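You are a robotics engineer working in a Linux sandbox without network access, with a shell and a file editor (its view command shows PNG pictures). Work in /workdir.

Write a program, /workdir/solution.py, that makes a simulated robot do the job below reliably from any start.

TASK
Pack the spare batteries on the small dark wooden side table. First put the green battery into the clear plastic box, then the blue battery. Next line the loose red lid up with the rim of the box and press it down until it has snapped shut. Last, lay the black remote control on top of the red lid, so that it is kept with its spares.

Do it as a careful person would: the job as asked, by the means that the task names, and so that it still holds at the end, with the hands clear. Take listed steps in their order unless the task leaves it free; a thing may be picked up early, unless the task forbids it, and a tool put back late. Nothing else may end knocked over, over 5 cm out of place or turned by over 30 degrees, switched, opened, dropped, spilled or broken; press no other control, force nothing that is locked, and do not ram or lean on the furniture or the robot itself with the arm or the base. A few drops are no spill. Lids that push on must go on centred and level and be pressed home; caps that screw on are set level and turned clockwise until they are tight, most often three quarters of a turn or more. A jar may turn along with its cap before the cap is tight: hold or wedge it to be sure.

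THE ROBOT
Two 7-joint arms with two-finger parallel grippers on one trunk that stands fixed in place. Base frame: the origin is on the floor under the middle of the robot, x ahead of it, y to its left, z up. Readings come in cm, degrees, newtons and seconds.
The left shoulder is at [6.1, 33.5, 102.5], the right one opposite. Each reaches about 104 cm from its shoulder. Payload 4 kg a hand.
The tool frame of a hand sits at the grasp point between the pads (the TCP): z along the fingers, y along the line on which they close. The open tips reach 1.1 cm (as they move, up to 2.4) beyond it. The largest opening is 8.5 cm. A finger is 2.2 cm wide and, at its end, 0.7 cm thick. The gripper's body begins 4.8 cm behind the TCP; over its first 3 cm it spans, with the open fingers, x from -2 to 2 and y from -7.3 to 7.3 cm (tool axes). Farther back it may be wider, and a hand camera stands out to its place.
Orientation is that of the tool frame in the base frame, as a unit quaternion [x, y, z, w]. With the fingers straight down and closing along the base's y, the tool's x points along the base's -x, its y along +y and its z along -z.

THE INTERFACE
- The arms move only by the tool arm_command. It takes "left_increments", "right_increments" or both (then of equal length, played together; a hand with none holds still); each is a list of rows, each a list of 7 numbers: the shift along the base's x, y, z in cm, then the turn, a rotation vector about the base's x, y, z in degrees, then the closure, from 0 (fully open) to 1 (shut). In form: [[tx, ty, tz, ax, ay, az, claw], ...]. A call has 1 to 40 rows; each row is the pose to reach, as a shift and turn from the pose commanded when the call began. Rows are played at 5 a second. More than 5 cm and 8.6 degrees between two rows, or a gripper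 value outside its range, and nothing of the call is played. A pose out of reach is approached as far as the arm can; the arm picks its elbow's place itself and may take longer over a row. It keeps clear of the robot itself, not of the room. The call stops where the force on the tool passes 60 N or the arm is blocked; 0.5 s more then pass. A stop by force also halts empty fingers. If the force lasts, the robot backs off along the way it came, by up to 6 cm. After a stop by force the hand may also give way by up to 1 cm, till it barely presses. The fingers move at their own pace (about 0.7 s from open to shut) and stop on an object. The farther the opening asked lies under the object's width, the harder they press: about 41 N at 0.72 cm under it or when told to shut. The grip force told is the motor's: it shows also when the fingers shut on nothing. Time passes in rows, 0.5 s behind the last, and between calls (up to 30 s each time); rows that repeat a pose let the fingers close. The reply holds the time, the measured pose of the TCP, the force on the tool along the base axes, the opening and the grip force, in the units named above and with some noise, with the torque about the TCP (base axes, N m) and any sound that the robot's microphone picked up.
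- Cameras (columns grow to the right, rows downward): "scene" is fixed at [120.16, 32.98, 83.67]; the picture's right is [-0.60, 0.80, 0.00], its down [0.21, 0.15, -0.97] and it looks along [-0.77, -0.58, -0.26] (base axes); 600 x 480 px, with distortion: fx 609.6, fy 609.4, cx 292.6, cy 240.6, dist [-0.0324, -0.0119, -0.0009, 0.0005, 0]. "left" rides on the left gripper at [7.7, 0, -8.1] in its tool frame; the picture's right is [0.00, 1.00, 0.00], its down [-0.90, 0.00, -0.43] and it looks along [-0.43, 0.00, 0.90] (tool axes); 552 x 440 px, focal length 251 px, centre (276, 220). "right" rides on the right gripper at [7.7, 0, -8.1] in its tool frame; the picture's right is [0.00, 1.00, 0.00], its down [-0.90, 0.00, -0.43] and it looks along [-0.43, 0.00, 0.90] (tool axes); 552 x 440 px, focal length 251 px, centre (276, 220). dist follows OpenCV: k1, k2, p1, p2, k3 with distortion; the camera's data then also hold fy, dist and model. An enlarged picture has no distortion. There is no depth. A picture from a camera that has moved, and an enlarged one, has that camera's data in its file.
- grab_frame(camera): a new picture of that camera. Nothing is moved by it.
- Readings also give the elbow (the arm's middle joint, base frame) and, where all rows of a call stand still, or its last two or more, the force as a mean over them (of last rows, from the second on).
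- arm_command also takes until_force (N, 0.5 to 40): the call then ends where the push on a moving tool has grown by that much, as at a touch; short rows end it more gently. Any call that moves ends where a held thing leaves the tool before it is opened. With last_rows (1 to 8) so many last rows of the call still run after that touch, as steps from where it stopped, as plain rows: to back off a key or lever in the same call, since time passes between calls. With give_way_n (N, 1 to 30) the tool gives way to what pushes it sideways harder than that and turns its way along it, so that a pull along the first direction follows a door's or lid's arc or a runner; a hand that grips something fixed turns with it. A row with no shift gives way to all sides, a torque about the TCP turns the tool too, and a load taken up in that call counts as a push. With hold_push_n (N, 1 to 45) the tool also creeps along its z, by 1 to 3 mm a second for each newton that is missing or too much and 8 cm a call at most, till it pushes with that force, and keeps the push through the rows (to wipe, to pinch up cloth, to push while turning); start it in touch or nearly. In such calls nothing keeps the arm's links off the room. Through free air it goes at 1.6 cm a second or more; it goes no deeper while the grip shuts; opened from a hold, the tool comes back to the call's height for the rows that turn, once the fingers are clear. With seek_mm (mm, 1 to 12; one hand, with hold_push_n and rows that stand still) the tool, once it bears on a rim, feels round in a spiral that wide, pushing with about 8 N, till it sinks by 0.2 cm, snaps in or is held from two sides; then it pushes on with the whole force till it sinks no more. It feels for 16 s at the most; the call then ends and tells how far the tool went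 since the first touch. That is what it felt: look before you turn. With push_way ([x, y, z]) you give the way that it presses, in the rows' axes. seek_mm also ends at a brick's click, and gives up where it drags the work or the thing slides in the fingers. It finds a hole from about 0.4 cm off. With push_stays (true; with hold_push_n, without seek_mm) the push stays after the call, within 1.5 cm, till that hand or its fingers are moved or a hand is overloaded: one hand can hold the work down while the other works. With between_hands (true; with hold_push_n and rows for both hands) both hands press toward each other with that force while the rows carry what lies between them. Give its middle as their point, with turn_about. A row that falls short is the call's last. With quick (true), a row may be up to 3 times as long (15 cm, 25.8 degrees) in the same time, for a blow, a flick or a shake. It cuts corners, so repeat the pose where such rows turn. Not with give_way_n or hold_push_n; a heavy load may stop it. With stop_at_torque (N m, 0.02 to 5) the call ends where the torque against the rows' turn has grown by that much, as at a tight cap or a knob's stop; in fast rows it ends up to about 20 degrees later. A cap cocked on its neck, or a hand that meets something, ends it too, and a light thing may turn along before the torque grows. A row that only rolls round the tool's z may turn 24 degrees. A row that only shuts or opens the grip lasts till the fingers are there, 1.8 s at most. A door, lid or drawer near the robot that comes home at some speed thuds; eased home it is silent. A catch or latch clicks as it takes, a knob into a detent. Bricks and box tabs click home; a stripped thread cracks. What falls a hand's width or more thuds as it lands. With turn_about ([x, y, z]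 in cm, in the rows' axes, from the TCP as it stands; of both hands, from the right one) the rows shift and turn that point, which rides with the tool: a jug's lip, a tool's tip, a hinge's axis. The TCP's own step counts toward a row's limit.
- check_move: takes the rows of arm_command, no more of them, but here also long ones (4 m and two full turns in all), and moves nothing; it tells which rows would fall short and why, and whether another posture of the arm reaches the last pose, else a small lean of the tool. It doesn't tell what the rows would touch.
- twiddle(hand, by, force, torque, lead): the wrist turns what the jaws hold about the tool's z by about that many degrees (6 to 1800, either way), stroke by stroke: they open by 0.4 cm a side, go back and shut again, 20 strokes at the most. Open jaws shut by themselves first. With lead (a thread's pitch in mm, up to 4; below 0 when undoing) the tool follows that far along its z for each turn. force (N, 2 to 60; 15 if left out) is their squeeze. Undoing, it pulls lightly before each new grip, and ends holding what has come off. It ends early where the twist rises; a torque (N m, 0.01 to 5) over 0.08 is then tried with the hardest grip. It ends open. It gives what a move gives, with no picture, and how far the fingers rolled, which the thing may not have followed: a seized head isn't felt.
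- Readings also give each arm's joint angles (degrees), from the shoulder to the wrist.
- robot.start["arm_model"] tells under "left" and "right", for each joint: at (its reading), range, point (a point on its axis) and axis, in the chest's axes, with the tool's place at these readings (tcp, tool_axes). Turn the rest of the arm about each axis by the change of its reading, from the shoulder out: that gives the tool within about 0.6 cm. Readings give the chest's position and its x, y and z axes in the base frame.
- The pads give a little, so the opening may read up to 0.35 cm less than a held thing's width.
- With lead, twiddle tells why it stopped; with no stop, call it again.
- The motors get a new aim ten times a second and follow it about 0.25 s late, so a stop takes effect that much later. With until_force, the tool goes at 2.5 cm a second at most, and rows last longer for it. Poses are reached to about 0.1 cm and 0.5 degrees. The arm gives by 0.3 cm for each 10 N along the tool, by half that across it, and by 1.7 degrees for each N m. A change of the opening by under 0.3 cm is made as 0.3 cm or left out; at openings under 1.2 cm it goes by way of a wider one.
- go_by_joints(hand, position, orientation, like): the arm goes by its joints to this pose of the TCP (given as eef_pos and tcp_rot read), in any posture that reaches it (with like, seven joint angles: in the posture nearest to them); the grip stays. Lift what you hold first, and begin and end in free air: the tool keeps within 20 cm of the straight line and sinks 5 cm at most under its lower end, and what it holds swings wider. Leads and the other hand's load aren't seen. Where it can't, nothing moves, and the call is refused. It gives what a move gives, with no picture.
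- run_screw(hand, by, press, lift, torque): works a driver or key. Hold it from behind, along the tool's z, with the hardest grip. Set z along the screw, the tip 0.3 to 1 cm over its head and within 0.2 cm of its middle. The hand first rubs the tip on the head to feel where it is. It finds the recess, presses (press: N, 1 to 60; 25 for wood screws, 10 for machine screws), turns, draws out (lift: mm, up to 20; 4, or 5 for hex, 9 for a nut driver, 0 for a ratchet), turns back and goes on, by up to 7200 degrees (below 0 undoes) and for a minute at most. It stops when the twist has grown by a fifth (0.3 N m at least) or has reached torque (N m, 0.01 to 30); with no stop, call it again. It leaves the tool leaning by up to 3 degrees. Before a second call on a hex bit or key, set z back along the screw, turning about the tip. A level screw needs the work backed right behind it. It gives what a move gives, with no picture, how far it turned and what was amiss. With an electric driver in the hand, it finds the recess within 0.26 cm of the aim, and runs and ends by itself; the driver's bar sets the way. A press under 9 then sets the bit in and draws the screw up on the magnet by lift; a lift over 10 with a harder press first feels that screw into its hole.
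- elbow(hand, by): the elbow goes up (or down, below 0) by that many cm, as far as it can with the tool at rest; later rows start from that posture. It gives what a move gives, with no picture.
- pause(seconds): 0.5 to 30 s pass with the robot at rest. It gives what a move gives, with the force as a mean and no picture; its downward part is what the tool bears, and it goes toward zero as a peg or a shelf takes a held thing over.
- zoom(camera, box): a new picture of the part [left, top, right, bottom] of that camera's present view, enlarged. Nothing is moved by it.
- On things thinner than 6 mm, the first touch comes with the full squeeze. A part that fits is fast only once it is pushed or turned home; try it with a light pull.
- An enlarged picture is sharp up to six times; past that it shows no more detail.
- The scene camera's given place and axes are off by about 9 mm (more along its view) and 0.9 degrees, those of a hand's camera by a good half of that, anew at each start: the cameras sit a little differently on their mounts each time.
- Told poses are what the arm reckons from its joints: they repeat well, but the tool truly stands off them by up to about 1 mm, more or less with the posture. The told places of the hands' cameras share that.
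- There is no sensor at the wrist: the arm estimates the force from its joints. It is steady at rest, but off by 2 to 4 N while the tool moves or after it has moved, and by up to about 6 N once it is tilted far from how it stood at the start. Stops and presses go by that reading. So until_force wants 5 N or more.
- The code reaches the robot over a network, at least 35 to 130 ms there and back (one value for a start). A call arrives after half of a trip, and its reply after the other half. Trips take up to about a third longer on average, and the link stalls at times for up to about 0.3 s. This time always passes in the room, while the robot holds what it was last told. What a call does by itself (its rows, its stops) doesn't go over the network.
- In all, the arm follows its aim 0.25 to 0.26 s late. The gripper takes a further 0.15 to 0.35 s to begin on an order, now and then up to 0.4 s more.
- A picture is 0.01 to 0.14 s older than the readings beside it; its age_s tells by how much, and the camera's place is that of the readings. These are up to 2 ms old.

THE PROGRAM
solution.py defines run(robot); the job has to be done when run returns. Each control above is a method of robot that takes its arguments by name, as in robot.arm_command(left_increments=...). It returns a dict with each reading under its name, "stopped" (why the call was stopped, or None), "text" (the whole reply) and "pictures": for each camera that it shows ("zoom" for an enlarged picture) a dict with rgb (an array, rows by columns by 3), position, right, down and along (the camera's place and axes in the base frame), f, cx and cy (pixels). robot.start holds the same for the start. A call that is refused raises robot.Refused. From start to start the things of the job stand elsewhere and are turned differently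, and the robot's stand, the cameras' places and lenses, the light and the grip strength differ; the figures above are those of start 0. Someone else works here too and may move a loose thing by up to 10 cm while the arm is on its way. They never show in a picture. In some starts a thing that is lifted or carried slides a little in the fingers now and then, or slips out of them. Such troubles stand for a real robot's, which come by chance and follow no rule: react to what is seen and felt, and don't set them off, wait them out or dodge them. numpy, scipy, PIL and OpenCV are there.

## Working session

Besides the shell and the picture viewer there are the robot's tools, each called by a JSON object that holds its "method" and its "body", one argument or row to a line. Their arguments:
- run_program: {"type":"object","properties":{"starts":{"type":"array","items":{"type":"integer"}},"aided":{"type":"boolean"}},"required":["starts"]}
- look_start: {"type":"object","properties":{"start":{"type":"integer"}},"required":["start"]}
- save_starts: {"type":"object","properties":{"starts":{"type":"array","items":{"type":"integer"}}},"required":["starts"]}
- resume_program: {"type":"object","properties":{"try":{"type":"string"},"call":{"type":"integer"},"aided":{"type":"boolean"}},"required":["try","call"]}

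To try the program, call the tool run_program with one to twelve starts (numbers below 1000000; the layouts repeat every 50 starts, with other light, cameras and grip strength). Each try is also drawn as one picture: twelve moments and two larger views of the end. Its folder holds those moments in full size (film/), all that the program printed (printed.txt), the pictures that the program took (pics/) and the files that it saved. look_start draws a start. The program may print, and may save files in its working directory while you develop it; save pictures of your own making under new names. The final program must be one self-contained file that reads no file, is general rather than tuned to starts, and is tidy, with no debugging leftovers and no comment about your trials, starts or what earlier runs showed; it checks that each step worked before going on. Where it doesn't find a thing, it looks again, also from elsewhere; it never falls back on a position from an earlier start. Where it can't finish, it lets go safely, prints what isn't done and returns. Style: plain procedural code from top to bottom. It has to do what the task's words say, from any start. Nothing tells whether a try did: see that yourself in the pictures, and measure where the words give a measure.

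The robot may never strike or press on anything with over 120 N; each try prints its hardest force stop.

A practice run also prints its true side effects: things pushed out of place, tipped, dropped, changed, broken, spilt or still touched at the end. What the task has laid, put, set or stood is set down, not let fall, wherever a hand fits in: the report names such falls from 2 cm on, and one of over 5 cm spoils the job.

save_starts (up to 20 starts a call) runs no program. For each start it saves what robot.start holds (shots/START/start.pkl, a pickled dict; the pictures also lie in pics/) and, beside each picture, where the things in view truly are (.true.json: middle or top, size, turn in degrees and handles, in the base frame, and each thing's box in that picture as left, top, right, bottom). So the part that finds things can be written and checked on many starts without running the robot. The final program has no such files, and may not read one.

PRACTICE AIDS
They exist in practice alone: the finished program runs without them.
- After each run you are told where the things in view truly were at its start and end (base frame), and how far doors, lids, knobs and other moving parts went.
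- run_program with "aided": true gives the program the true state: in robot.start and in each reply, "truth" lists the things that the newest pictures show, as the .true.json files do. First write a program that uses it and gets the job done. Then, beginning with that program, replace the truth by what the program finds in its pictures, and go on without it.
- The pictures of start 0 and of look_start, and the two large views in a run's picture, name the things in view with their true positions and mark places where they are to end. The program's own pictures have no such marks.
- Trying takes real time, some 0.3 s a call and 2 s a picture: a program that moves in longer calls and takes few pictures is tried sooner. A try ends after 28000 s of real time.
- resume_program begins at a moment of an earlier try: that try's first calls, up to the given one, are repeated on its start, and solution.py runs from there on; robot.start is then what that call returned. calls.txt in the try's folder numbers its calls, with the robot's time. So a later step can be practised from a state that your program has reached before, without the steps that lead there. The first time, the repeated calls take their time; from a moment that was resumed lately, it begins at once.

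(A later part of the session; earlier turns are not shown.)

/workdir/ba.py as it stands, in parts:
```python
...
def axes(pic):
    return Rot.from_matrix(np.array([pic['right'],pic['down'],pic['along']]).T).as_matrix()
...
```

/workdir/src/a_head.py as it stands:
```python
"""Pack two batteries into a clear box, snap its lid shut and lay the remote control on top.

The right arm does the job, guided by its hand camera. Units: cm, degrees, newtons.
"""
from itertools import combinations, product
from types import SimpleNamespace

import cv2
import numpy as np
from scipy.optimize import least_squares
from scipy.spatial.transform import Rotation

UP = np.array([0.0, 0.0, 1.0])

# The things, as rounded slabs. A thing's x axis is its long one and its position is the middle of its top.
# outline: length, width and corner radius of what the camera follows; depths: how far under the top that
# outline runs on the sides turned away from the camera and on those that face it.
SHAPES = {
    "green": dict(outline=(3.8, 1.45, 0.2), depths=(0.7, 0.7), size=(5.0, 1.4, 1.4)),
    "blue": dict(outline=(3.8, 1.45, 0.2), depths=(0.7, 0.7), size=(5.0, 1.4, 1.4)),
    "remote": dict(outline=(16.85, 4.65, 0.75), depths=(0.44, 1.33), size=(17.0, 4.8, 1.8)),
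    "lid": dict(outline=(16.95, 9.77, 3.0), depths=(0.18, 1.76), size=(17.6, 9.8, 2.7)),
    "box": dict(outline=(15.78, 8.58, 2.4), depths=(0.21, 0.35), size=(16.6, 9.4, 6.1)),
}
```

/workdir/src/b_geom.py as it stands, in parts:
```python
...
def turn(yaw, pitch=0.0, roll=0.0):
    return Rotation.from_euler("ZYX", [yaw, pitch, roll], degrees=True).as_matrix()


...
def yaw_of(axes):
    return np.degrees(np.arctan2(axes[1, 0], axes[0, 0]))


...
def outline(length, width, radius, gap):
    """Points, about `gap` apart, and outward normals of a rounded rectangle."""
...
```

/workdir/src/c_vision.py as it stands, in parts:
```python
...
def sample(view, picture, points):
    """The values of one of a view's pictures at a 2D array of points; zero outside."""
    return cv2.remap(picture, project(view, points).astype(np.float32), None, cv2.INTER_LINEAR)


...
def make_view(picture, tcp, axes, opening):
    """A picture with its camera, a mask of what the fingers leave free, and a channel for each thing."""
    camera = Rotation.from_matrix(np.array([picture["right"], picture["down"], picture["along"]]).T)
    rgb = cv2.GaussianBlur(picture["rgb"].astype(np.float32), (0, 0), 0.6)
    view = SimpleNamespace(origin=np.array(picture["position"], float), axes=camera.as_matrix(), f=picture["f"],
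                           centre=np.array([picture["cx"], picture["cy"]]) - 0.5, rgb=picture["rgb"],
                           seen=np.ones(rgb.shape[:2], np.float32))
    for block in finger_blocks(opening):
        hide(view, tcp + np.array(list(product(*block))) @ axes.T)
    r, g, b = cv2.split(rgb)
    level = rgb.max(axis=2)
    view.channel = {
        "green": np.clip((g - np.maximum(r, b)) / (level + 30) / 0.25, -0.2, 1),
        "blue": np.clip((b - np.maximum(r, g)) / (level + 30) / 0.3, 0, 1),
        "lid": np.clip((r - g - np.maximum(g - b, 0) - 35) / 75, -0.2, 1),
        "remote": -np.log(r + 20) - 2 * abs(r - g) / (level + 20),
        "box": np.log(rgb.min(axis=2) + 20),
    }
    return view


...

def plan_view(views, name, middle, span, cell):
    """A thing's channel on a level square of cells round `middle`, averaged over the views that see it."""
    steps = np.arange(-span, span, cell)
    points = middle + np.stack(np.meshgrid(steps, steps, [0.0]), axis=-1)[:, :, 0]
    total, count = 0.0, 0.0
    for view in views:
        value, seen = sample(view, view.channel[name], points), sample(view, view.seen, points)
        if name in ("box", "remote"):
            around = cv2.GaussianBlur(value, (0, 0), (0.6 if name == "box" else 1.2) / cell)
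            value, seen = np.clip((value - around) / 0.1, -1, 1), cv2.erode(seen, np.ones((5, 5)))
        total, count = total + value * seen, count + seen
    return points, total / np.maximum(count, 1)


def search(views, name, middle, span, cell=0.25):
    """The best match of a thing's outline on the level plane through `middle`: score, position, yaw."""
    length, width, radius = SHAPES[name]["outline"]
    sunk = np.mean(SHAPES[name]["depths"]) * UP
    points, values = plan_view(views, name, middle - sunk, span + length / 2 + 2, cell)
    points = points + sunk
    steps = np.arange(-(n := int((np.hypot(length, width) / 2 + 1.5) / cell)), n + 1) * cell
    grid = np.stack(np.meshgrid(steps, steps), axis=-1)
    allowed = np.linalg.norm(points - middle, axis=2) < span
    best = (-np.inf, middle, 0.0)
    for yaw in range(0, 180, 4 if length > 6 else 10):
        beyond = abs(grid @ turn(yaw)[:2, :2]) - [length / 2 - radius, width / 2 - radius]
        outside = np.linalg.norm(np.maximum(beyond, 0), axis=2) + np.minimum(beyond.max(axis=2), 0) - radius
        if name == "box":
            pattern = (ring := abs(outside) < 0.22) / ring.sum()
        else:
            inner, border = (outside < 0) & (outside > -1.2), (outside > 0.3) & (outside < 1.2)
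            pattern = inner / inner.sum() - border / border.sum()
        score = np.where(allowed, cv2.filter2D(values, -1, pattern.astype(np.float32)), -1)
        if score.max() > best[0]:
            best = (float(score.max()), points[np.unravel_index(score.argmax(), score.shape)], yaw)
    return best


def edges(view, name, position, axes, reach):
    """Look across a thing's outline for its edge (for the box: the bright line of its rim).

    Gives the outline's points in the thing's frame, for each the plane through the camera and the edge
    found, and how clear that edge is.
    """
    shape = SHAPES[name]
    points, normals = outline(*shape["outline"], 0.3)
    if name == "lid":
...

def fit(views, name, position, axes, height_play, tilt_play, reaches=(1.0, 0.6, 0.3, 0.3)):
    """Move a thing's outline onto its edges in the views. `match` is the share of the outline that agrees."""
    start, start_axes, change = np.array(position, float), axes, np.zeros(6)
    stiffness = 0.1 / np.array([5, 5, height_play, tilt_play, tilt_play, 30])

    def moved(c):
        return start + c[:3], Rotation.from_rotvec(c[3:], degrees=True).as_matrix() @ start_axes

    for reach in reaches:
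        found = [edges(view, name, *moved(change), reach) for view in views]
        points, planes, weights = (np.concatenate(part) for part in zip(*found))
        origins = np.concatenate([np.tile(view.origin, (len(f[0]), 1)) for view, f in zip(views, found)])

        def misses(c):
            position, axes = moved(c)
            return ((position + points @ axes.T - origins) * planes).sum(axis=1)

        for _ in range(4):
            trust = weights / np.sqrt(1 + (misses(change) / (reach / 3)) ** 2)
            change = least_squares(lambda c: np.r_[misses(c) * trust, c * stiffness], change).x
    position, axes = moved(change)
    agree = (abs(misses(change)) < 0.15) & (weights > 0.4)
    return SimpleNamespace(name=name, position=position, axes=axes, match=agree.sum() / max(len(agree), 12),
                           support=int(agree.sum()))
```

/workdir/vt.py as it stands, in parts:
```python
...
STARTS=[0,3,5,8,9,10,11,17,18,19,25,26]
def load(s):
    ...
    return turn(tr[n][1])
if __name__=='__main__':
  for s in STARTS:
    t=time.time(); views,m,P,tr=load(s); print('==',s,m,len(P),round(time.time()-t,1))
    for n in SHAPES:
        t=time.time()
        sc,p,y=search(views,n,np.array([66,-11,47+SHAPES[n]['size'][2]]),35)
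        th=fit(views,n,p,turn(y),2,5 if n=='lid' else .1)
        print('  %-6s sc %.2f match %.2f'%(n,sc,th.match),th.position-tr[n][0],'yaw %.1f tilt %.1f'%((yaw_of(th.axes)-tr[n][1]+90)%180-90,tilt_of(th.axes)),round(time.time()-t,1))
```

View /workdir/pics/b.png

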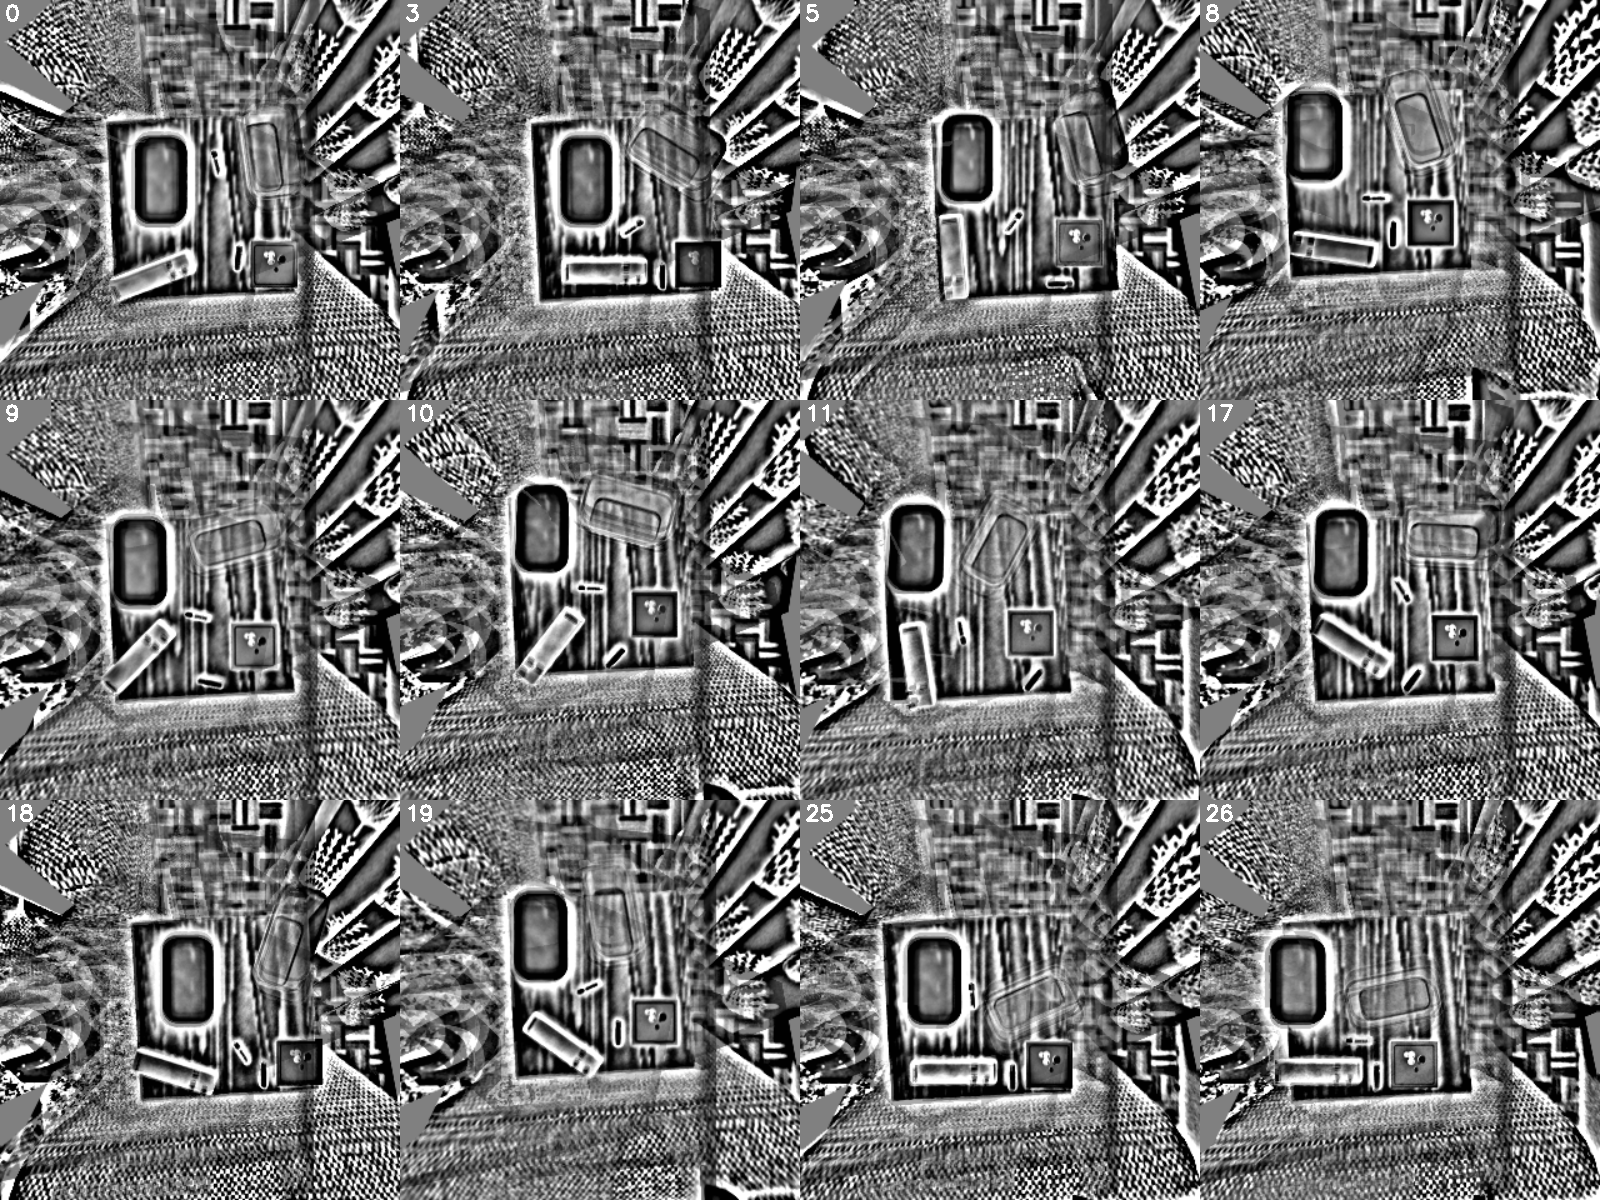

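View /workdir/pics/c.png

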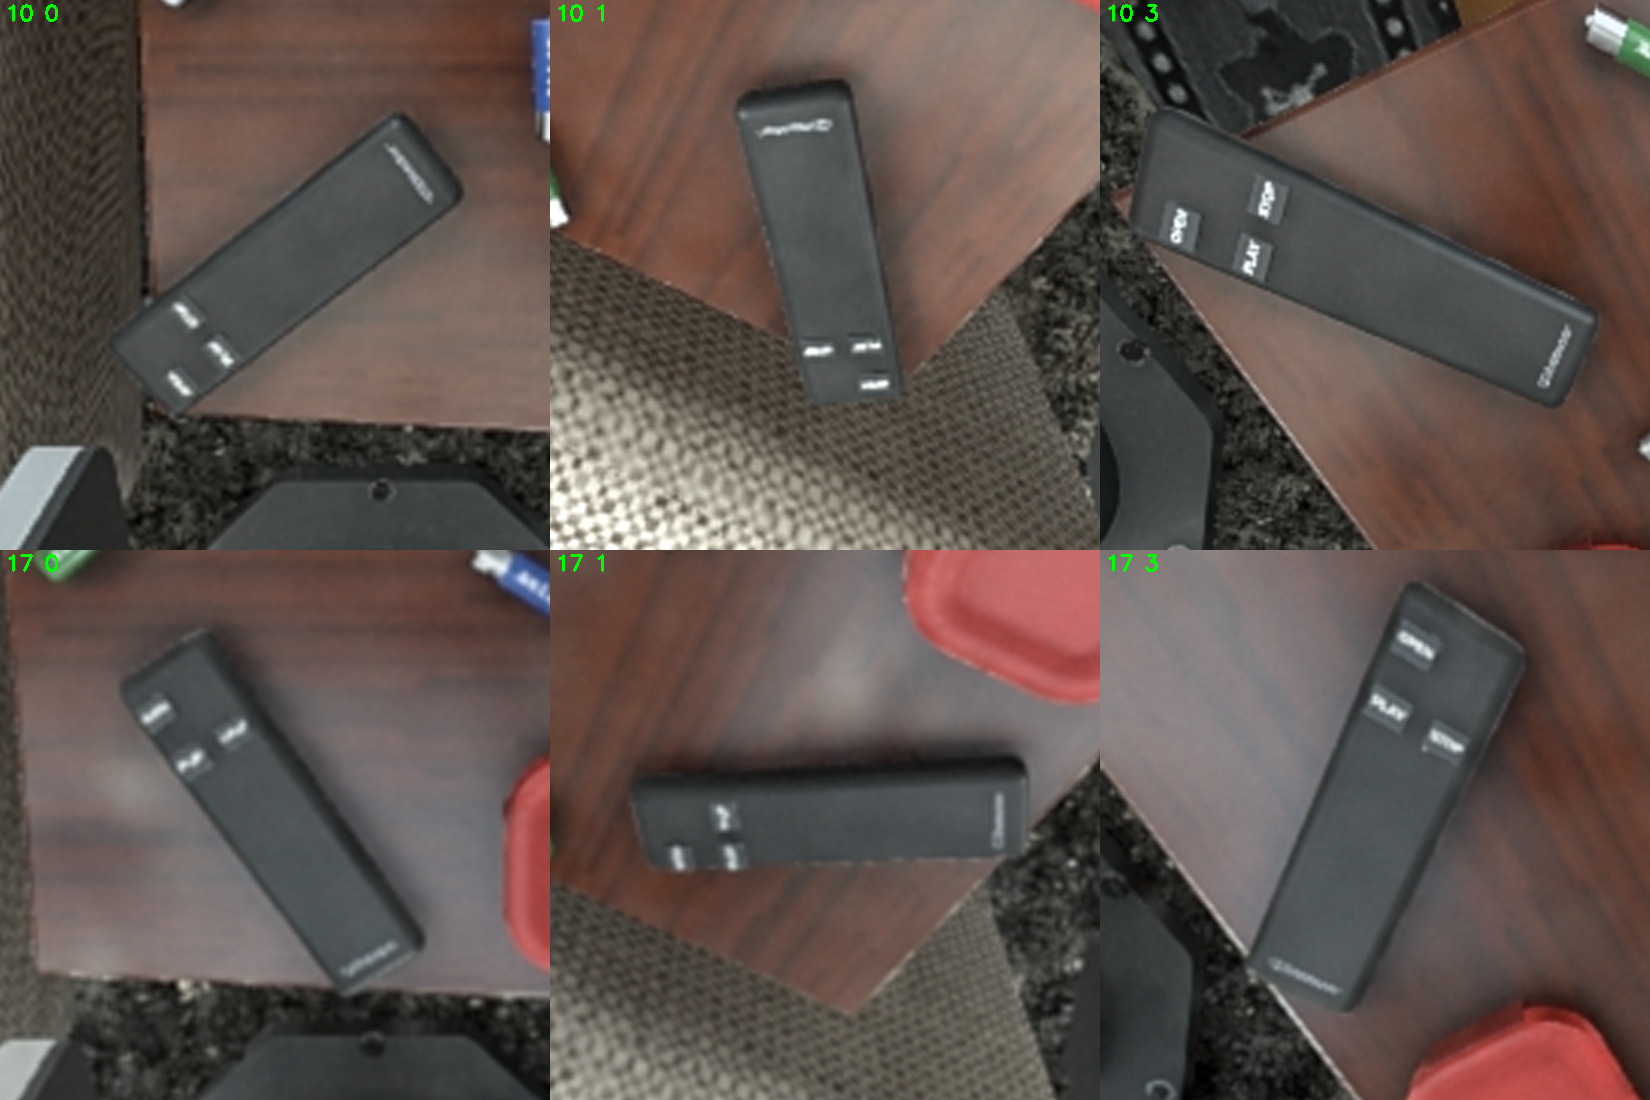

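```bash
cd /workdir && for r in 015 016 017 018; do d=$(ls -d runs/${r}_* | head -1); echo "=== $d $(ls -d runs/${r}_* | wc -l)"; done; d=$(ls -d runs/018_* | head -1); sed -n '/^def run/,$p' $d/solution.py; cat $d/res.txt | head -20; grep -h -i heard runs/*/printed.txt runs/*/res.txt | cut -c1-300 | head -5; python - <<'E'
import pickle,numpy as np
for s in range(0,30,4):
    d=pickle.load(open(f'/workdir/shots/{s}/start.pkl','rb')); print(d['chest position'],d['left_eef_pos'],d['right_eef_pos'],d['right_joint angles'])
E
```

```text
=== runs/015_start1 2
=== runs/016_start15 3
=== runs/017_start15 3
=== runs/018_start15 3
def run(robot):
    sys.stdout=open('res.txt','w')
    note(robot.start); h='right'
    move(robot,'left',[38,30,93],step=5)
    L=np.array(T('lid')[0][0])*[1,1,0]; by0=int(T('food box')[0][1]); c0=np.array(T('food box')[0][0])*[1,1,0]
    go(robot,L+[0,0,66],[270,0,0],claw_for(2.4))
    a=[270,0,0]; g=L+[-4.05,0,51.74]
    tests={-101:[(0,0.15,0),(0,-0.15,0),(0.1,0.1,0.7),(0,0,1.5),(0.1,0.22,0),(0,0,0)],85:[(0,0.1,-1),(0.1,-0.1,0.7),(-0.1,0.1,0),(0,0,-1),(0,-0.2,0),(0,0,0)],104:[(0.2,-0.2,0),(0,0.2,0),(-0.1,0,0),(0,0.1,0),(0,-0.1,0),(0,0,0)]}[by0]
    for k,off in enumerate(tests):
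        go(robot,g+[0,0,1],a,claw_for(2.0)); exact(robot,g,a)
        rel(robot,[[0,0,0]],claw_for(0.9)); S['rightclaw']=claw_for(0.9)
        go(robot,g*[1,1,0]+[0,0,59.3],a,step=2)
        if S['r']['right_width']<1.1: st('lost'); flush(); break
        c=np.array(T('food box')[0][0])*[1,1,0]; d=(T('food box')[0][1]%180)-90
        Rz=Rot.from_euler('z',d,degrees=True); a2=np.array([270+d+off[2],0,0])
        go(robot,c+Rz.apply([-4.3,0,0])+[0,0,59],a2,step=2)
        e=c-np.array(T('lid')[0][0])*[1,1,0]; p=pose(h)[0]*[1,1,0]+e+Rz.apply([off[0],off[1],0]); S['line']=str(off)
        u=Rz.apply([1,0,0]); v=Rz.apply([0,1,0]); edge=np.array([0,0,6.1-2.35])
        piv=p-0.35*u
        def at(x,z,roll):
            R=Rot.from_rotvec(-np.cross([0,0,1],u)*roll,degrees=True)
            return piv+x*u+[0,0,53.1+z]+R.apply(0.35*u+edge),[a2[0],0,roll]
        exact(robot,*at(-0.7,1.0,7))
        go(robot,*at(-0.7,-0.28,7),step=0.25,until_force=5); st('hook')
        go(robot,*at(0.2,-0.28,7),step=0.2); st('push')
        go(robot,*at(0.5,-0.55,1.5),step=0.15,turn=1,until_force=5); st('level')
        rel(robot,[[0,0,0]],claw_for(1.7)); st('open'); rel(robot,[[0,0,3]],claw_for(1.7))
        for n in range(4):
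            l=T('lid')[0]; c=np.array(l[0])*[1,1,0]
            if l[0][2]<53.2: break
            o=c-np.array(T('food box')[0][0])*[1,1,0]
            w=u if (l[2]>6 and o@u<0) else -u if l[2]>6 else v*(1 if (o@v<-0.04 or (abs(o@v)<0.04 and n%2)) else -1)
            half=4.9+0.7 if abs(w@u)>0.5 else 8.8+1.1
            s=c-w*(half+0.6)
            go(robot,s+[0,0,59],[a2[0],0,0],1); go(robot,s+[0,0,54.9],step=1,until_force=5); go(robot,s+1.2*w+[0,0,54.9],step=0.15); go(robot,s+[0,0,55.5]); st('nudge%d%d'%(round(w@u),round(w@v))); go(robot,s+[0,0,59])
        l=T('lid')[0]; c=np.array(l[0])*[1,1,0]
        if l[0][2]>53.2: st('FAIL'); flush(); break
        flush()
        if np.linalg.norm(c-c0)>1.5:
            go(robot,c+[0,0,58],[a2[0],0,0],1); go(robot,c+[0,0,55],step=0.2,until_force=5); rel(robot,[[0,0,-0.3]],1); rel(robot,[(c0-c)*i/6 for i in range(1,7)],1); rel(robot,[[0,0,3]],1)
            l=T('lid')[0]; c=np.array(l[0])*[1,1,0]
        a=[a2[0]+(l[1]-a2[0]+90)%180-90,0,0]; g=c-4.15*ax(a[0]+90)+[0,0,55.97]
        go(robot,g+[0,0,3],a)
    sys.stdout.flush()
(0, 0.1, -1) | hook -0.9 0.1 4.2 -1/7 | push -0.2 -0.0 4.3 0/7 | level -0.0 0.1 3.6 0/2 | open 0.0 0.0 3.1 0/0 ([72.5, -17.5, 50.0], 84.0)
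(0.1, -0.1, 0.7) | hook -0.7 0.0 4.2 1/7 | push -0.1 -0.0 4.2 0/7 | level 0.0 0.0 3.5 0/1 | open 0.0 0.0 3.1 0/0 ([73.2, -17.5, 50.0], 85.0)
(-0.1, 0.1, 0) | hook -1.0 0.0 4.3 0/7 | push -0.1 -0.0 4.3 0/7 | level 0.0 0.0 3.5 0/2 | open 0.0 0.0 3.1 0/0 ([73.7, -17.6, 50.0], 85.0)
(0, 0, -1) | hook -0.8 0.0 4.2 -1/7 | push -0.1 -0.1 4.2 0/7 | level 0.0 0.0 3.6 0/2 | open 0.0 0.0 3.1 0/0 ([72.4, -17.6, 50.0], 84.0)
(0, -0.2, 0) | hook -0.8 -0.3 4.5 0/10 | push -0.4 -0.3 4.2 2/12 | level -1.0 -0.0 3.5 2/10 STOP | open -1.0 -0.0 3.5 2/10 | nudge10 0.1 0.0 3.1 1/0 ([73.1, -17.8, 50.0], 83.0)
(0, 0, 0) | hook -0.8 -0.1 4.2 0/6 | push -0.1 -0.0 4.2 0/6 | level 0.1 0.0 3.6 0/2 | open -0.1 -0.0 3.1 0/0 ([73.7, -17.8, 50.0], 84.0)
press t 58.2 [ 72.34 -17.54  55.72] F [-6.2, -0.5, 19.9] w 0.0 | lid [72.4, -17.5, 52.9] -95.0 0 [52.1, 53.8] | box [72.4, -17.5, 50.0] 85.0 0 ['heard: snap']
press t 69.8 [ 67.03 -19.93  55.75] F [-7.9, -2.5, 25.6] w 0.0 | lid [66.5, -20.0, 52.9] -76.0 0 [52.1, 53.8] | box [66.5, -20.0, 50.0] 104.0 0 ['heard: snap']
touch t 60.5 [ 69.02 -19.09  55.88] F [-1.0, 0.1, 1.9] w 0.0 | lid [69.0, -19.1, 53.1] -90.0 0 [52.2, 53.9] | box [69.0, -19.1, 50.0] -90.0 0 ['heard: snap', 'stopped in row 4 (right hand): the force on the tool changed by as much as was asked; the ']
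 t 55.7 [ 69.73 -15.55  59.89] F [0.2, 0.3, -2.2] w 0.0 | lid [70.4, -15.5, 53.1] -101.0 0 [52.2, 53.9] | box [70.4, -15.5, 50.0] -101.0 0 ['heard: snap']
press 30 t 36.3 [ 70.97 -15.35  55.73] F [-7.7, -1.4, 28.5] w 0.0 | lid [71.0, -15.4, 52.9] -101.0 0 [52.1, 53.8] | box [71.0, -15.4, 50.0] -101.0 0 ['heard: snap']
[0.0, 0.0, 102.5] [53.73, 8.14, 78.09] [52.76, -31.38, 77.02] [-25.5, 52.6, -45.1, 100.6, 48.7, 48.5, 137.0]
[-0.0, -0.01, 102.47] [52.22, 15.07, 76.52] [49.53, -22.31, 78.73] [-6.7, 43.7, -31.1, 104.5, 32.8, 41.0, 137.2]
[0.0, 0.02, 102.49] [61.39, 12.75, 84.75] [45.02, -30.46, 75.44] [-16.8, 43.4, -29.2, 116.6, 41.5, 30.4, 137.4]
[0.01, -0.0, 102.49] [61.58, 12.05, 83.52] [56.99, -41.96, 77.73] [11.5, 50.4, 36.6, 91.9, -36.6, 50.3, -140.6]
[0.0, -0.01, 102.49] [61.14, 13.98, 82.92] [63.18, -37.2, 82.92] [23.2, 57.7, 57.6, 77.2, -49.0, 71.1, -142.9]
[-0.0, 0.02, 102.47] [50.69, 19.66, 81.06] [46.53, -28.19, 82.79] [-23.6, 39.8, -45.2, 110.3, 38.9, 46.4, 136.7]
[-0.0, -0.01, 102.49] [61.0, 14.48, 82.96] [56.63, -45.42, 76.35] [6.5, 51.7, 34.8, 91.4, -36.5, 48.8, -137.2]
[-0.01, -0.0, 102.48] [58.32, 15.04, 74.7] [48.75, -36.98, 79.77] [22.6, 41.8, 42.2, 109.9, -40.1, 44.0, -137.3]
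```

```bash
cd /workdir && d=$(ls -d runs/014_* | head -1); sed -n '/^def run/,$p' $d/solution.py; head -c 2500 $d/printed.txt; grep -l "until_force=5" runs/*/solution.py | cut -d/ -f2 | cut -d_ -f1 | uniq
```

```text
def run(robot):
    sys.stdout=open('res.txt','w')
    note(robot.start); h='right'
    move(robot,'left',[38,30,93],step=5)
    L=np.array(T('lid')[0][0])*[1,1,0]
    go(robot,L+[0,0,66],[270,0,0],1)
    tilted=lidnow()[2]>2
    for trial,(pit,rol,dz) in enumerate([(4,0,0.05),(4,3,0.05),(4,0,0.12),(0,0,0.03),(4,3,0.12)] if tilted else [(0,0,0.08),(0,3,0.08),(0,0,0.08),(0,3,0.08)]):
        robot.grab_frame(camera='right'); go(robot,pose(h)[0])
        l=lidnow()
        if l is None: break
        L=np.array(l[0])*[1,1,0]; yaw=l[1]%180+180; u=ax(yaw+90)
        if l[2]<2: pit=0
        a=[yaw,pit,0]; tip=lambda a:turn_of(*a).apply([0,0,2.4])
        go(robot,L+[0,0,50.5]-tip(a),a,1)
        go(robot,L+[0,0,48]-tip(a),a,step=0.15,until_force=5); z=(pose(h)[0]+tip(a))[2]; print('floor',z,'trial',pit,rol,dz)
        go(robot,pose(h)[0]+[0,0,1.5])
        a=[yaw,pit,rol]; g=L-4.05*u+[0,0,z+dz+0.01*rol]-tip(a)
        go(robot,g+[0,0,1],a,claw_for(2.4)); exact(robot,g,a); st('at')
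        go(robot,g,a,claw=claw_for(0.9)); st('shut')
        go(robot,g+[0,0,3],a,step=1); st('up')
        if 1.1<S['r']['right_width']<1.3:
            for k in range(3):
                go(robot,g+[0,0,7],step=2); go(robot,g+[1,6,7],step=2);  go(robot,g+[0,0,3],step=2); st('carry')
                if S['r']['right_width']<1.1: break
        go(robot,g+[0,0,0.05],step=1); go(robot,g+[0,0,0.05],claw=claw_for(2.2)); go(robot,g+[0,0,6]); st('put')
    sys.stdout.flush()
004
005
006
007
009
012
013
014
016
017
018
```

```bash
cd /workdir && grep -l -i heard runs/*/printed.txt runs/*/res.txt; for f in runs/012_start27/printed.txt runs/012_start4/printed.txt runs/013_start4/printed.txt; do echo == $f; grep -B4 -A4 heard $f | cut -c1-210; done; ls runs/013_start4 runs/012_start4; grep -h "heard" runs/013_start4/calls.txt | cut -c1-300
```

```text
runs/012_start15/res.txt
runs/012_start2/res.txt
runs/012_start27/res.txt
runs/012_start4/res.txt
runs/013_start4/res.txt
== runs/012_start27/printed.txt
== runs/012_start4/printed.txt
== runs/013_start4/printed.txt
runs/012_start4:
calls.txt
film
film.png
pics
printed.txt
res.txt
solution.py

runs/013_start4:
calls.txt
film
film.png
pics
printed.txt
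res.txt
solution.py
```

```bash
cd /workdir && for f in runs/012_start27/res.txt runs/012_start4/res.txt runs/013_start4/res.txt; do echo == $f; grep -B3 -A3 heard $f | cut -c1-190; done; sed -n '/^def run/,$p' runs/012_start4/solution.py | tail -12
```

```text
== runs/012_start27/res.txt
press t 56.0 [ 69.34 -18.97  55.83] F [-6.5, -1.2, 18.0] w 0.0 | lid [69.3, -19.1, 53.0] -90.0 0 [52.2, 53.9] | box [69.2, -19.1, 50.0] -90.0 0 []
press t 57.2 [ 69.35 -18.97  55.82] F [-8.0, -0.9, 21.5] w 0.0 | lid [69.3, -19.1, 53.0] -90.0 0 [52.2, 53.9] | box [69.2, -19.1, 50.0] -90.0 0 []
press t 58.3 [ 69.37 -18.97  55.81] F [-10.5, -1.6, 26.5] w 0.0 | lid [69.3, -19.1, 53.0] -90.0 0 [52.2, 53.9] | box [69.2, -19.1, 50.0] -90.0 0 []
touch t 60.5 [ 69.02 -19.09  55.88] F [-1.0, 0.1, 1.9] w 0.0 | lid [69.0, -19.1, 53.1] -90.0 0 [52.2, 53.9] | box [69.0, -19.1, 50.0] -90.0 0 ['heard: snap', 'stopped in row 4 (right hand): 
 t 61.7 [ 69.03 -19.13  60.02] F [-0.5, 1.5, -0.2] w 0.0 | lid [69.0, -19.1, 53.1] -90.0 0 [52.2, 53.9] | box [69.0, -19.1, 50.0] -90.0 0 []
== runs/012_start4/res.txt
press t 51.4 [ 70.16 -15.36  55.8 ] F [-7.0, -1.2, 19.3] w 0.0 | lid [70.8, -15.4, 53.0] -101.0 0 [52.2, 53.9] | box [70.8, -15.4, 50.0] -101.0 0 []
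press t 52.5 [ 70.17 -15.36  55.79] F [-8.8, -1.6, 22.7] w 0.0 | lid [70.8, -15.4, 53.0] -101.0 0 [52.2, 53.9] | box [70.8, -15.4, 50.0] -101.0 0 []
touch t 54.7 [ 69.76 -15.43  55.88] F [-0.8, -0.1, 2.2] w 0.0 | lid [70.4, -15.4, 53.1] -101.0 0 [52.2, 53.9] | box [70.4, -15.5, 50.0] -101.0 0 ['stopped in row 4 (right hand): the force on
 t 55.7 [ 69.73 -15.55  59.89] F [0.2, 0.3, -2.2] w 0.0 | lid [70.4, -15.5, 53.1] -101.0 0 [52.2, 53.9] | box [70.4, -15.5, 50.0] -101.0 0 ['heard: snap']
== runs/013_start4/res.txt
back t 29.9 [ 70.35 -15.58  55.98] F [-0.5, -0.3, -0.4] w 0.0 | lid [70.5, -15.5, 53.1] -101.0 0 [52.2, 53.9] | box [70.5, -15.5, 50.0] -101.0 0 []
back t 30.6 [ 70.4  -15.39  56.99] F [-0.7, -0.4, -0.5] w 0.0 | lid [70.5, -15.5, 53.1] -101.0 0 [52.2, 53.9] | box [70.5, -15.5, 50.0] -101.0 0 []
touch t 33.7 [ 70.54 -15.41  55.93] F [0.3, -1.1, 0.6] w 0.0 | lid [70.5, -15.5, 53.1] -101.0 0 [52.2, 53.9] | box [70.5, -15.5, 50.0] -101.0 0 ['stopped in row 12 (right hand): the force on
press 30 t 36.3 [ 70.97 -15.35  55.73] F [-7.7, -1.4, 28.5] w 0.0 | lid [71.0, -15.4, 52.9] -101.0 0 [52.1, 53.8] | box [71.0, -15.4, 50.0] -101.0 0 ['heard: snap']
back t 37.5 [ 70.84 -15.41  55.77] F [1.3, 0.3, 5.1] w 0.0 | lid [70.8, -15.5, 52.9] -101.0 0 [52.1, 53.8] | box [70.8, -15.5, 50.0] -101.0 0 []
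back t 39.0 [ 70.12 -15.58  56.46] F [0.4, -0.6, 0.4] w 0.0 | lid [70.2, -15.6, 52.9] -101.0 0 [52.1, 53.8] | box [70.2, -15.6, 50.0] -101.0 0 []
touch t 41.3 [ 70.26 -15.52  55.81] F [-0.3, 0.6, -0.1] w 0.0 | lid [70.4, -15.6, 52.9] -101.0 0 [52.1, 53.8] | box [70.4, -15.6, 50.0] -101.0 0 ['stopped in row 9 (right hand): the force on
    go(robot,p+[0,0,2])
    a3=[a2[0],0,15 if int(by)==-101 else 0]; c=c-turn_of(*a3).apply([0,0,2.4])*[1,1,0]
    go(robot,c+[0,0,57],a3,claw=1)
    go(robot,c+[0,0,55],step=0.15,until_force=6); TT('touch'); q=pose(h)[0]
    for i in range(7):
        note(robot.arm_command(right_increments=[[0,0,-0.12,0,0,0,1],[0,0,-0.25,0,0,0,1],[0,0,-0.25,0,0,0,1]])); TT('press')
        if S['r'][h+'_contact_force'][2]>48 or S['r']['stopped']: break
    go(robot,c+[0,0,57]);
    go(robot,c+[0,0,55],step=0.15,until_force=6); TT('touch')
    go(robot,c+[0,0,60]); TT()
    zoom_at(robot,'scene',c+[0,0,53],24)
    sys.stdout.flush()
```

```bash
cd /workdir && python - <<'E'
p='src/c_vision.py'; s=open(p).read()
i=s.index('def plan_view'); j=s.index('def edges')
s=s[:i]+'''def plan_view(views, name, middle, span, cell):
    """A thing's channel on a level square of cells round `middle`, averaged over the views that see it."""
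    steps = np.arange(-span, span, cell)
    points = middle + np.stack(np.meshgrid(steps, steps, [0.0]), axis=-1)[:, :, 0]
    total, count = 0.0, 0.0
    for view in views:
        value, seen = sample(view, view.channel[name], points), sample(view, view.seen, points)
        if name in ("box", "remote"):
            around = cv2.GaussianBlur(value, (0, 0), (0.6 if name == "box" else 1.2) / cell)
            value, seen = np.clip((value - around) / 0.1, -1, 1), cv2.erode(seen, np.ones((5, 5)))
        total, count = total + value * seen, count + seen
    return points, total / np.maximum(count, (len(views) + 1) / 2)


def search(views, name, middle, span, cell=0.25):
    """The few places and yaws within `span` of `middle`, and level with it, that fit a thing's outline best."""
    length, width, radius = SHAPES[name]["outline"]
    sunk = np.mean(SHAPES[name]["depths"]) * UP
    points, values = plan_view(views, name, middle - sunk, span + length / 2 + 2, cell)
    steps = np.arange(-(n := int((np.hypot(length, width) / 2 + 1.5) / cell)), n + 1) * cell
    grid = np.stack(np.meshgrid(steps, steps), axis=-1)
    yaws, scores = range(0, 180, 4 if length > 6 else 10), []
    for yaw in yaws:
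        beyond = abs(grid @ turn(yaw)[:2, :2]) - [length / 2 - radius, width / 2 - radius]
        outside = np.linalg.norm(np.maximum(beyond, 0), axis=2) + np.minimum(beyond.max(axis=2), 0) - radius
        weight = np.where(beyond[..., 0] > beyond[..., 1], 2.0, 1.0)
        band = lambda low, high: (part := weight * (low < outside) * (outside < high)) / part.sum()
        pattern = band(-0.22, 0.22) if name == "box" else band(-1.2, 0.0) - band(0.3, 1.2)
        scores.append(cv2.filter2D(values, -1, pattern.astype(np.float32)))
    score = np.max(scores, axis=0) * (np.linalg.norm(points + sunk - middle, axis=2) < span)
    peaks = np.argwhere((score == cv2.dilate(score, np.ones((7, 7)))) & (score > max(0.2, 0.75 * score.max())))
    peaks = sorted(map(tuple, peaks), key=lambda peak: -score[peak])[:4]
    return [(points[peak] + sunk, yaws[np.argmax([s[peak] for s in scores])]) for peak in peaks]


'''+s[j:]
i=s.index('def fit(')
s=s[:i]+'''def fit(views, name, position, axes, height_play, tilt_play):
    """Move a thing's outline onto its edges in the views. `match` is the share of the outline that agrees."""
    change = np.zeros(6)
    stiffness = 0.1 / np.array([5, 5, height_play, tilt_play, tilt_play, 30])
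    moved = lambda c: (position + c[:3], Rotation.from_rotvec(c[3:], degrees=True).as_matrix() @ axes)
    for reach in (2.0, 1.4, 1.0, 0.6, 0.3, 0.3)[0 if tilt_play > 5 else 2:]:
        found = [edges(view, name, *moved(change), reach) for view in views]
        points, planes, weights = (np.concatenate(part) for part in zip(*found))
        origins = np.concatenate([np.tile(view.origin, (len(f[0]), 1)) for view, f in zip(views, found)])

        def misses(c):
            at, turned = moved(c)
            return ((at + points @ turned.T - origins) * planes).sum(axis=1)

        for _ in range(4):
            trust = weights / np.sqrt(1 + (misses(change) / (reach / 3)) ** 2)
            change = least_squares(lambda c: np.r_[misses(c) * trust, c * stiffness], change).x
    agree = (abs(misses(change)) < 0.15) & (weights > 0.4)
    whole = len(views) * len(outline(*SHAPES[name]["outline"], 0.3)[0])
    thing = SimpleNamespace(name=name, match=agree.sum() / max(len(agree), 0.35 * whole))
    thing.position, thing.axes = moved(change)
    return thing


def locate(views, name, middle, span, height_play=0.05, tilt_play=0.05):
    """A thing within `span` of `middle` and at about that height, or None."""
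    fits = [fit(views, name, position, turn(yaw), height_play, tilt_play)
            for position, yaw in search(views, name, middle, span)]
    thing = max(fits, key=lambda one: one.match, default=None)
    if thing is None or thing.match < 0.55:
        return None
    if name in BATTERIES:
        # The outline is that of the coloured sleeve; the bare metal end lies to the brighter side.
        ends = np.array([[(side * x, y, -0.5) for x in (2.2, 2.5, 2.8) for y in (-0.3, 0, 0.3)] for side in (1, -1)])
        ends = thing.position + ends @ thing.axes.T
        lead = sum(np.subtract(*sample(view, view.channel["box"], ends).mean(axis=1))
                   * sample(view, view.seen, ends).min() for view in views)
        thing.position = thing.position + 0.62 * np.sign(lead) * thing.axes[:, 0]
    return thing
'''
open(p,'w').write(s)
p='src/a_head.py'; s=open(p).read()
s+='BATTERIES = ("green", "blue")\n'
open(p,'w').write(s)
p='vt.py'; s=open(p).read()
i=s.index("if __name__")
s=s[:i]+'''if __name__=='__main__':
  sel=eval(sys.argv[1]) if len(sys.argv)>1 else [0,1,2,3,4]
  for n in SHAPES:
    E=[];M=[];t=time.time()
    for s in STARTS:
        views,m,P,tr=load(s); views=[views[k] for k in sel]
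        th=locate(views,n,np.array([66,-11,47+SHAPES[n]['size'][2]]),32,2 if len(sel)>1 else .05,8 if n=='lid' else .05)
        if th is None: print(n,s,'none'); continue
        e=np.r_[th.position-tr[n][0],(yaw_of(th.axes)-tr[n][1]+90)%180-90]; E.append(e); M.append(th.match)
        if abs(e[:3]).max()>.5: print(n,s,e,th.match)
    print(n,'mean',np.mean(E,0),'sd',np.std(E,0),'match',np.sort(M)[:4],round((time.time()-t)/12,1))
  for s in STARTS:
    views,m,P,tr=load(s); z=P[np.linalg.norm(P[:,:2]-[66,-11],axis=1)<20,2]
    c=(abs(z[:,None]-z)<.5).sum(1); print(s,len(z),c.max(),z[c.argmax()].round(2),end=' | ')
'''
open(p,'w').write(s)
E
python vt.py; echo; python vt.py [0,2] | head -12;  python vt.py [0] | head -16
```

```text
green mean [ 0.02  0.11  0.14 -0.25] sd [0.08 0.14 0.2  0.55] match [0.87 0.87 0.89 0.9 ] 0.3
blue mean [ 0.04 -0.01  0.17 -0.34] sd [0.09 0.08 0.15 0.5 ] match [0.72 0.72 0.83 0.89] 0.3
remote 10 [ 1.1  -1.54  0.04 -0.16] 0.6431852986217458
remote mean [ 0.11 -0.1   0.02 -0.16] sd [0.31 0.44 0.09 0.28] match [0.56 0.64 0.8  0.82] 0.5
lid mean [-0.02 -0.03 -0.02 -0.24] sd [0.06 0.1  0.1  0.23] match [0.95 0.96 0.98 0.99] 0.4
box mean [ 0.02 -0.05 -0.01 -0.11] sd [0.08 0.09 0.11 0.35] match [0.96 0.98 0.98 0.98] 0.4
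0 174 84 47.1 | 3 94 42 49.12 | 5 250 198 46.97 | 8 129 94 47.22 | 9 150 84 47.49 | 10 102 36 47.17 | 11 87 52 47.67 | 17 122 57 48.62 | 18 110 35 48.64 | 19 154 84 47.69 | 25 152 62 47.8 | 26 95 54 47.45 | 
green mean [ 0.03  0.16 -0.02 -0.47] sd [0.08 0.18 0.24 0.79] match [0.76 0.93 0.96 0.96] 0.2
blue 8 [0.32 0.08 1.78 0.07] 1.0
blue 11 [ 0.24 -0.21  0.97 -0.19] 0.9583333333333334
blue 17 [-0.05 -0.01  1.24 -0.46] 0.875
blue 25 [0.1  0.09 0.5  0.1 ] 0.9722222222222222
blue mean [ 0.07  0.01  0.43 -0.23] sd [0.12 0.09 0.6  0.28] match [0.88 0.96 0.97 1.  ] 0.2
remote 10 [ 1.31 -1.7   0.62 -0.22] 0.6982758620689655
remote 17 none
remote mean [ 0.08 -0.1  -0.03 -0.13] sd [0.41 0.51 0.24 0.3 ] match [0.7  0.84 0.9  0.9 ] 0.4
lid mean [-0.01 -0.03  0.   -0.24] sd [0.09 0.1  0.16 0.26] match [0.97 0.98 0.99 1.  ] 0.4
box mean [ 0.01 -0.03  0.02 -0.15] sd [0.08 0.09 0.14 0.36] match [0.99 0.99 0.99 1.  ] 0.4
0 174 84 47.1 | 3 94 42 49.12 | 5 250 198 46.97 | 8 129 94 47.22 | 9 150 84 47.49 | 10 102 36 47.17 | 11 87 52 47.67 | 17 122 57 48.62 | 18 110 35 48.64 | 19 154 84 47.69 | 25 152 62 47.8 | 26 95 54 47.45 | green mean [ 0.03  0.14 -0.   -0.17] sd [0.08 0.15 0.   1.13] match [0.81 0.83 0.89 0.89] 0.2
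blue mean [ 0.03  0.01  0.   -0.01] sd [0.09 0.08 0.   0.84] match [0.69 0.83 0.86 0.97] 0.2
remote 10 [ 1.07 -1.48  0.01 -0.27] 0.7071428571428572
remote 17 none
remote mean [ 0.12 -0.1  -0.01 -0.15] sd [0.31 0.45 0.01 0.28] match [0.71 0.81 0.86 0.88] 0.4
lid 11 [ 0.18 -0.1   0.5  -1.05] 1.0
lid mean [ 0.01 -0.01  0.18 -0.46] sd [0.08 0.09 0.22 0.46] match [0.96 0.96 0.99 1.  ] 0.4
box mean [ 0.02 -0.01  0.01 -0.11] sd [0.07 0.09 0.06 0.33] match [0.99 0.99 1.   1.  ] 0.3
0 174 84 47.1 | 3 94 42 49.12 | 5 250 198 46.97 | 8 129 94 47.22 | 9 150 84 47.49 | 10 102 36 47.17 | 11 87 52 47.67 | 17 122 57 48.62 | 18 110 35 48.64 | 19 154 84 47.69 | 25 152 62 47.8 | 26 95 54 47.45 | 
```

```bash
cd /workdir && sed -i 's|"remote": -np.log(r + 20) - 2 \* abs(r - g) / (level + 20),|"remote": -np.log(r + 20) - 2 * np.maximum(r - g, -15) / (level + 20),|' src/c_vision.py && cat > bx.py <<'E'
from vt import *
for s in (10,17,8):
    views,m,P,tr=load(s)
    for p,y in search(views,'remote',np.array([66,-11,48.8]),32)+[tr['remote']]:
        th=fit(views,'remote',p,turn(y),2,.05); print(s,p-tr['remote'][0],y,th.position-tr['remote'][0],th.match)
views,m,P,tr=load(10)
pts,val=plan_view(views,'remote',tr['remote'][0]-[0,0,.9],13,0.05)
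cv2.imwrite('pics/b.png',np.clip(128+val*127,0,255).astype(np.uint8))
E
python bx.py
```

```text
10 [ 0.18 -0.22  0.  ] 128 [ 0.   -0.15 -0.08] 0.8049921996879875
10 [ 2.43 -3.22  0.  ] 128 [ 2.61 -3.49  0.02] 0.6
10 [0. 0. 0.] 128.0 [ 0.   -0.15 -0.08] 0.8049921996879875
17 [ 0.28 -0.07  0.  ] 32 [-0.02  0.03  0.11] 0.6933744221879815
17 [0. 0. 0.] 33.0 [-0.02  0.03  0.11] 0.6933744221879815
8 [0.53 0.08 0.  ] 8 [ 0.01  0.18 -0.01] 0.9432739059967585
8 [0. 0. 0.] 189.0 [ 0.01  0.18 -0.01] 0.9432739059967585
```

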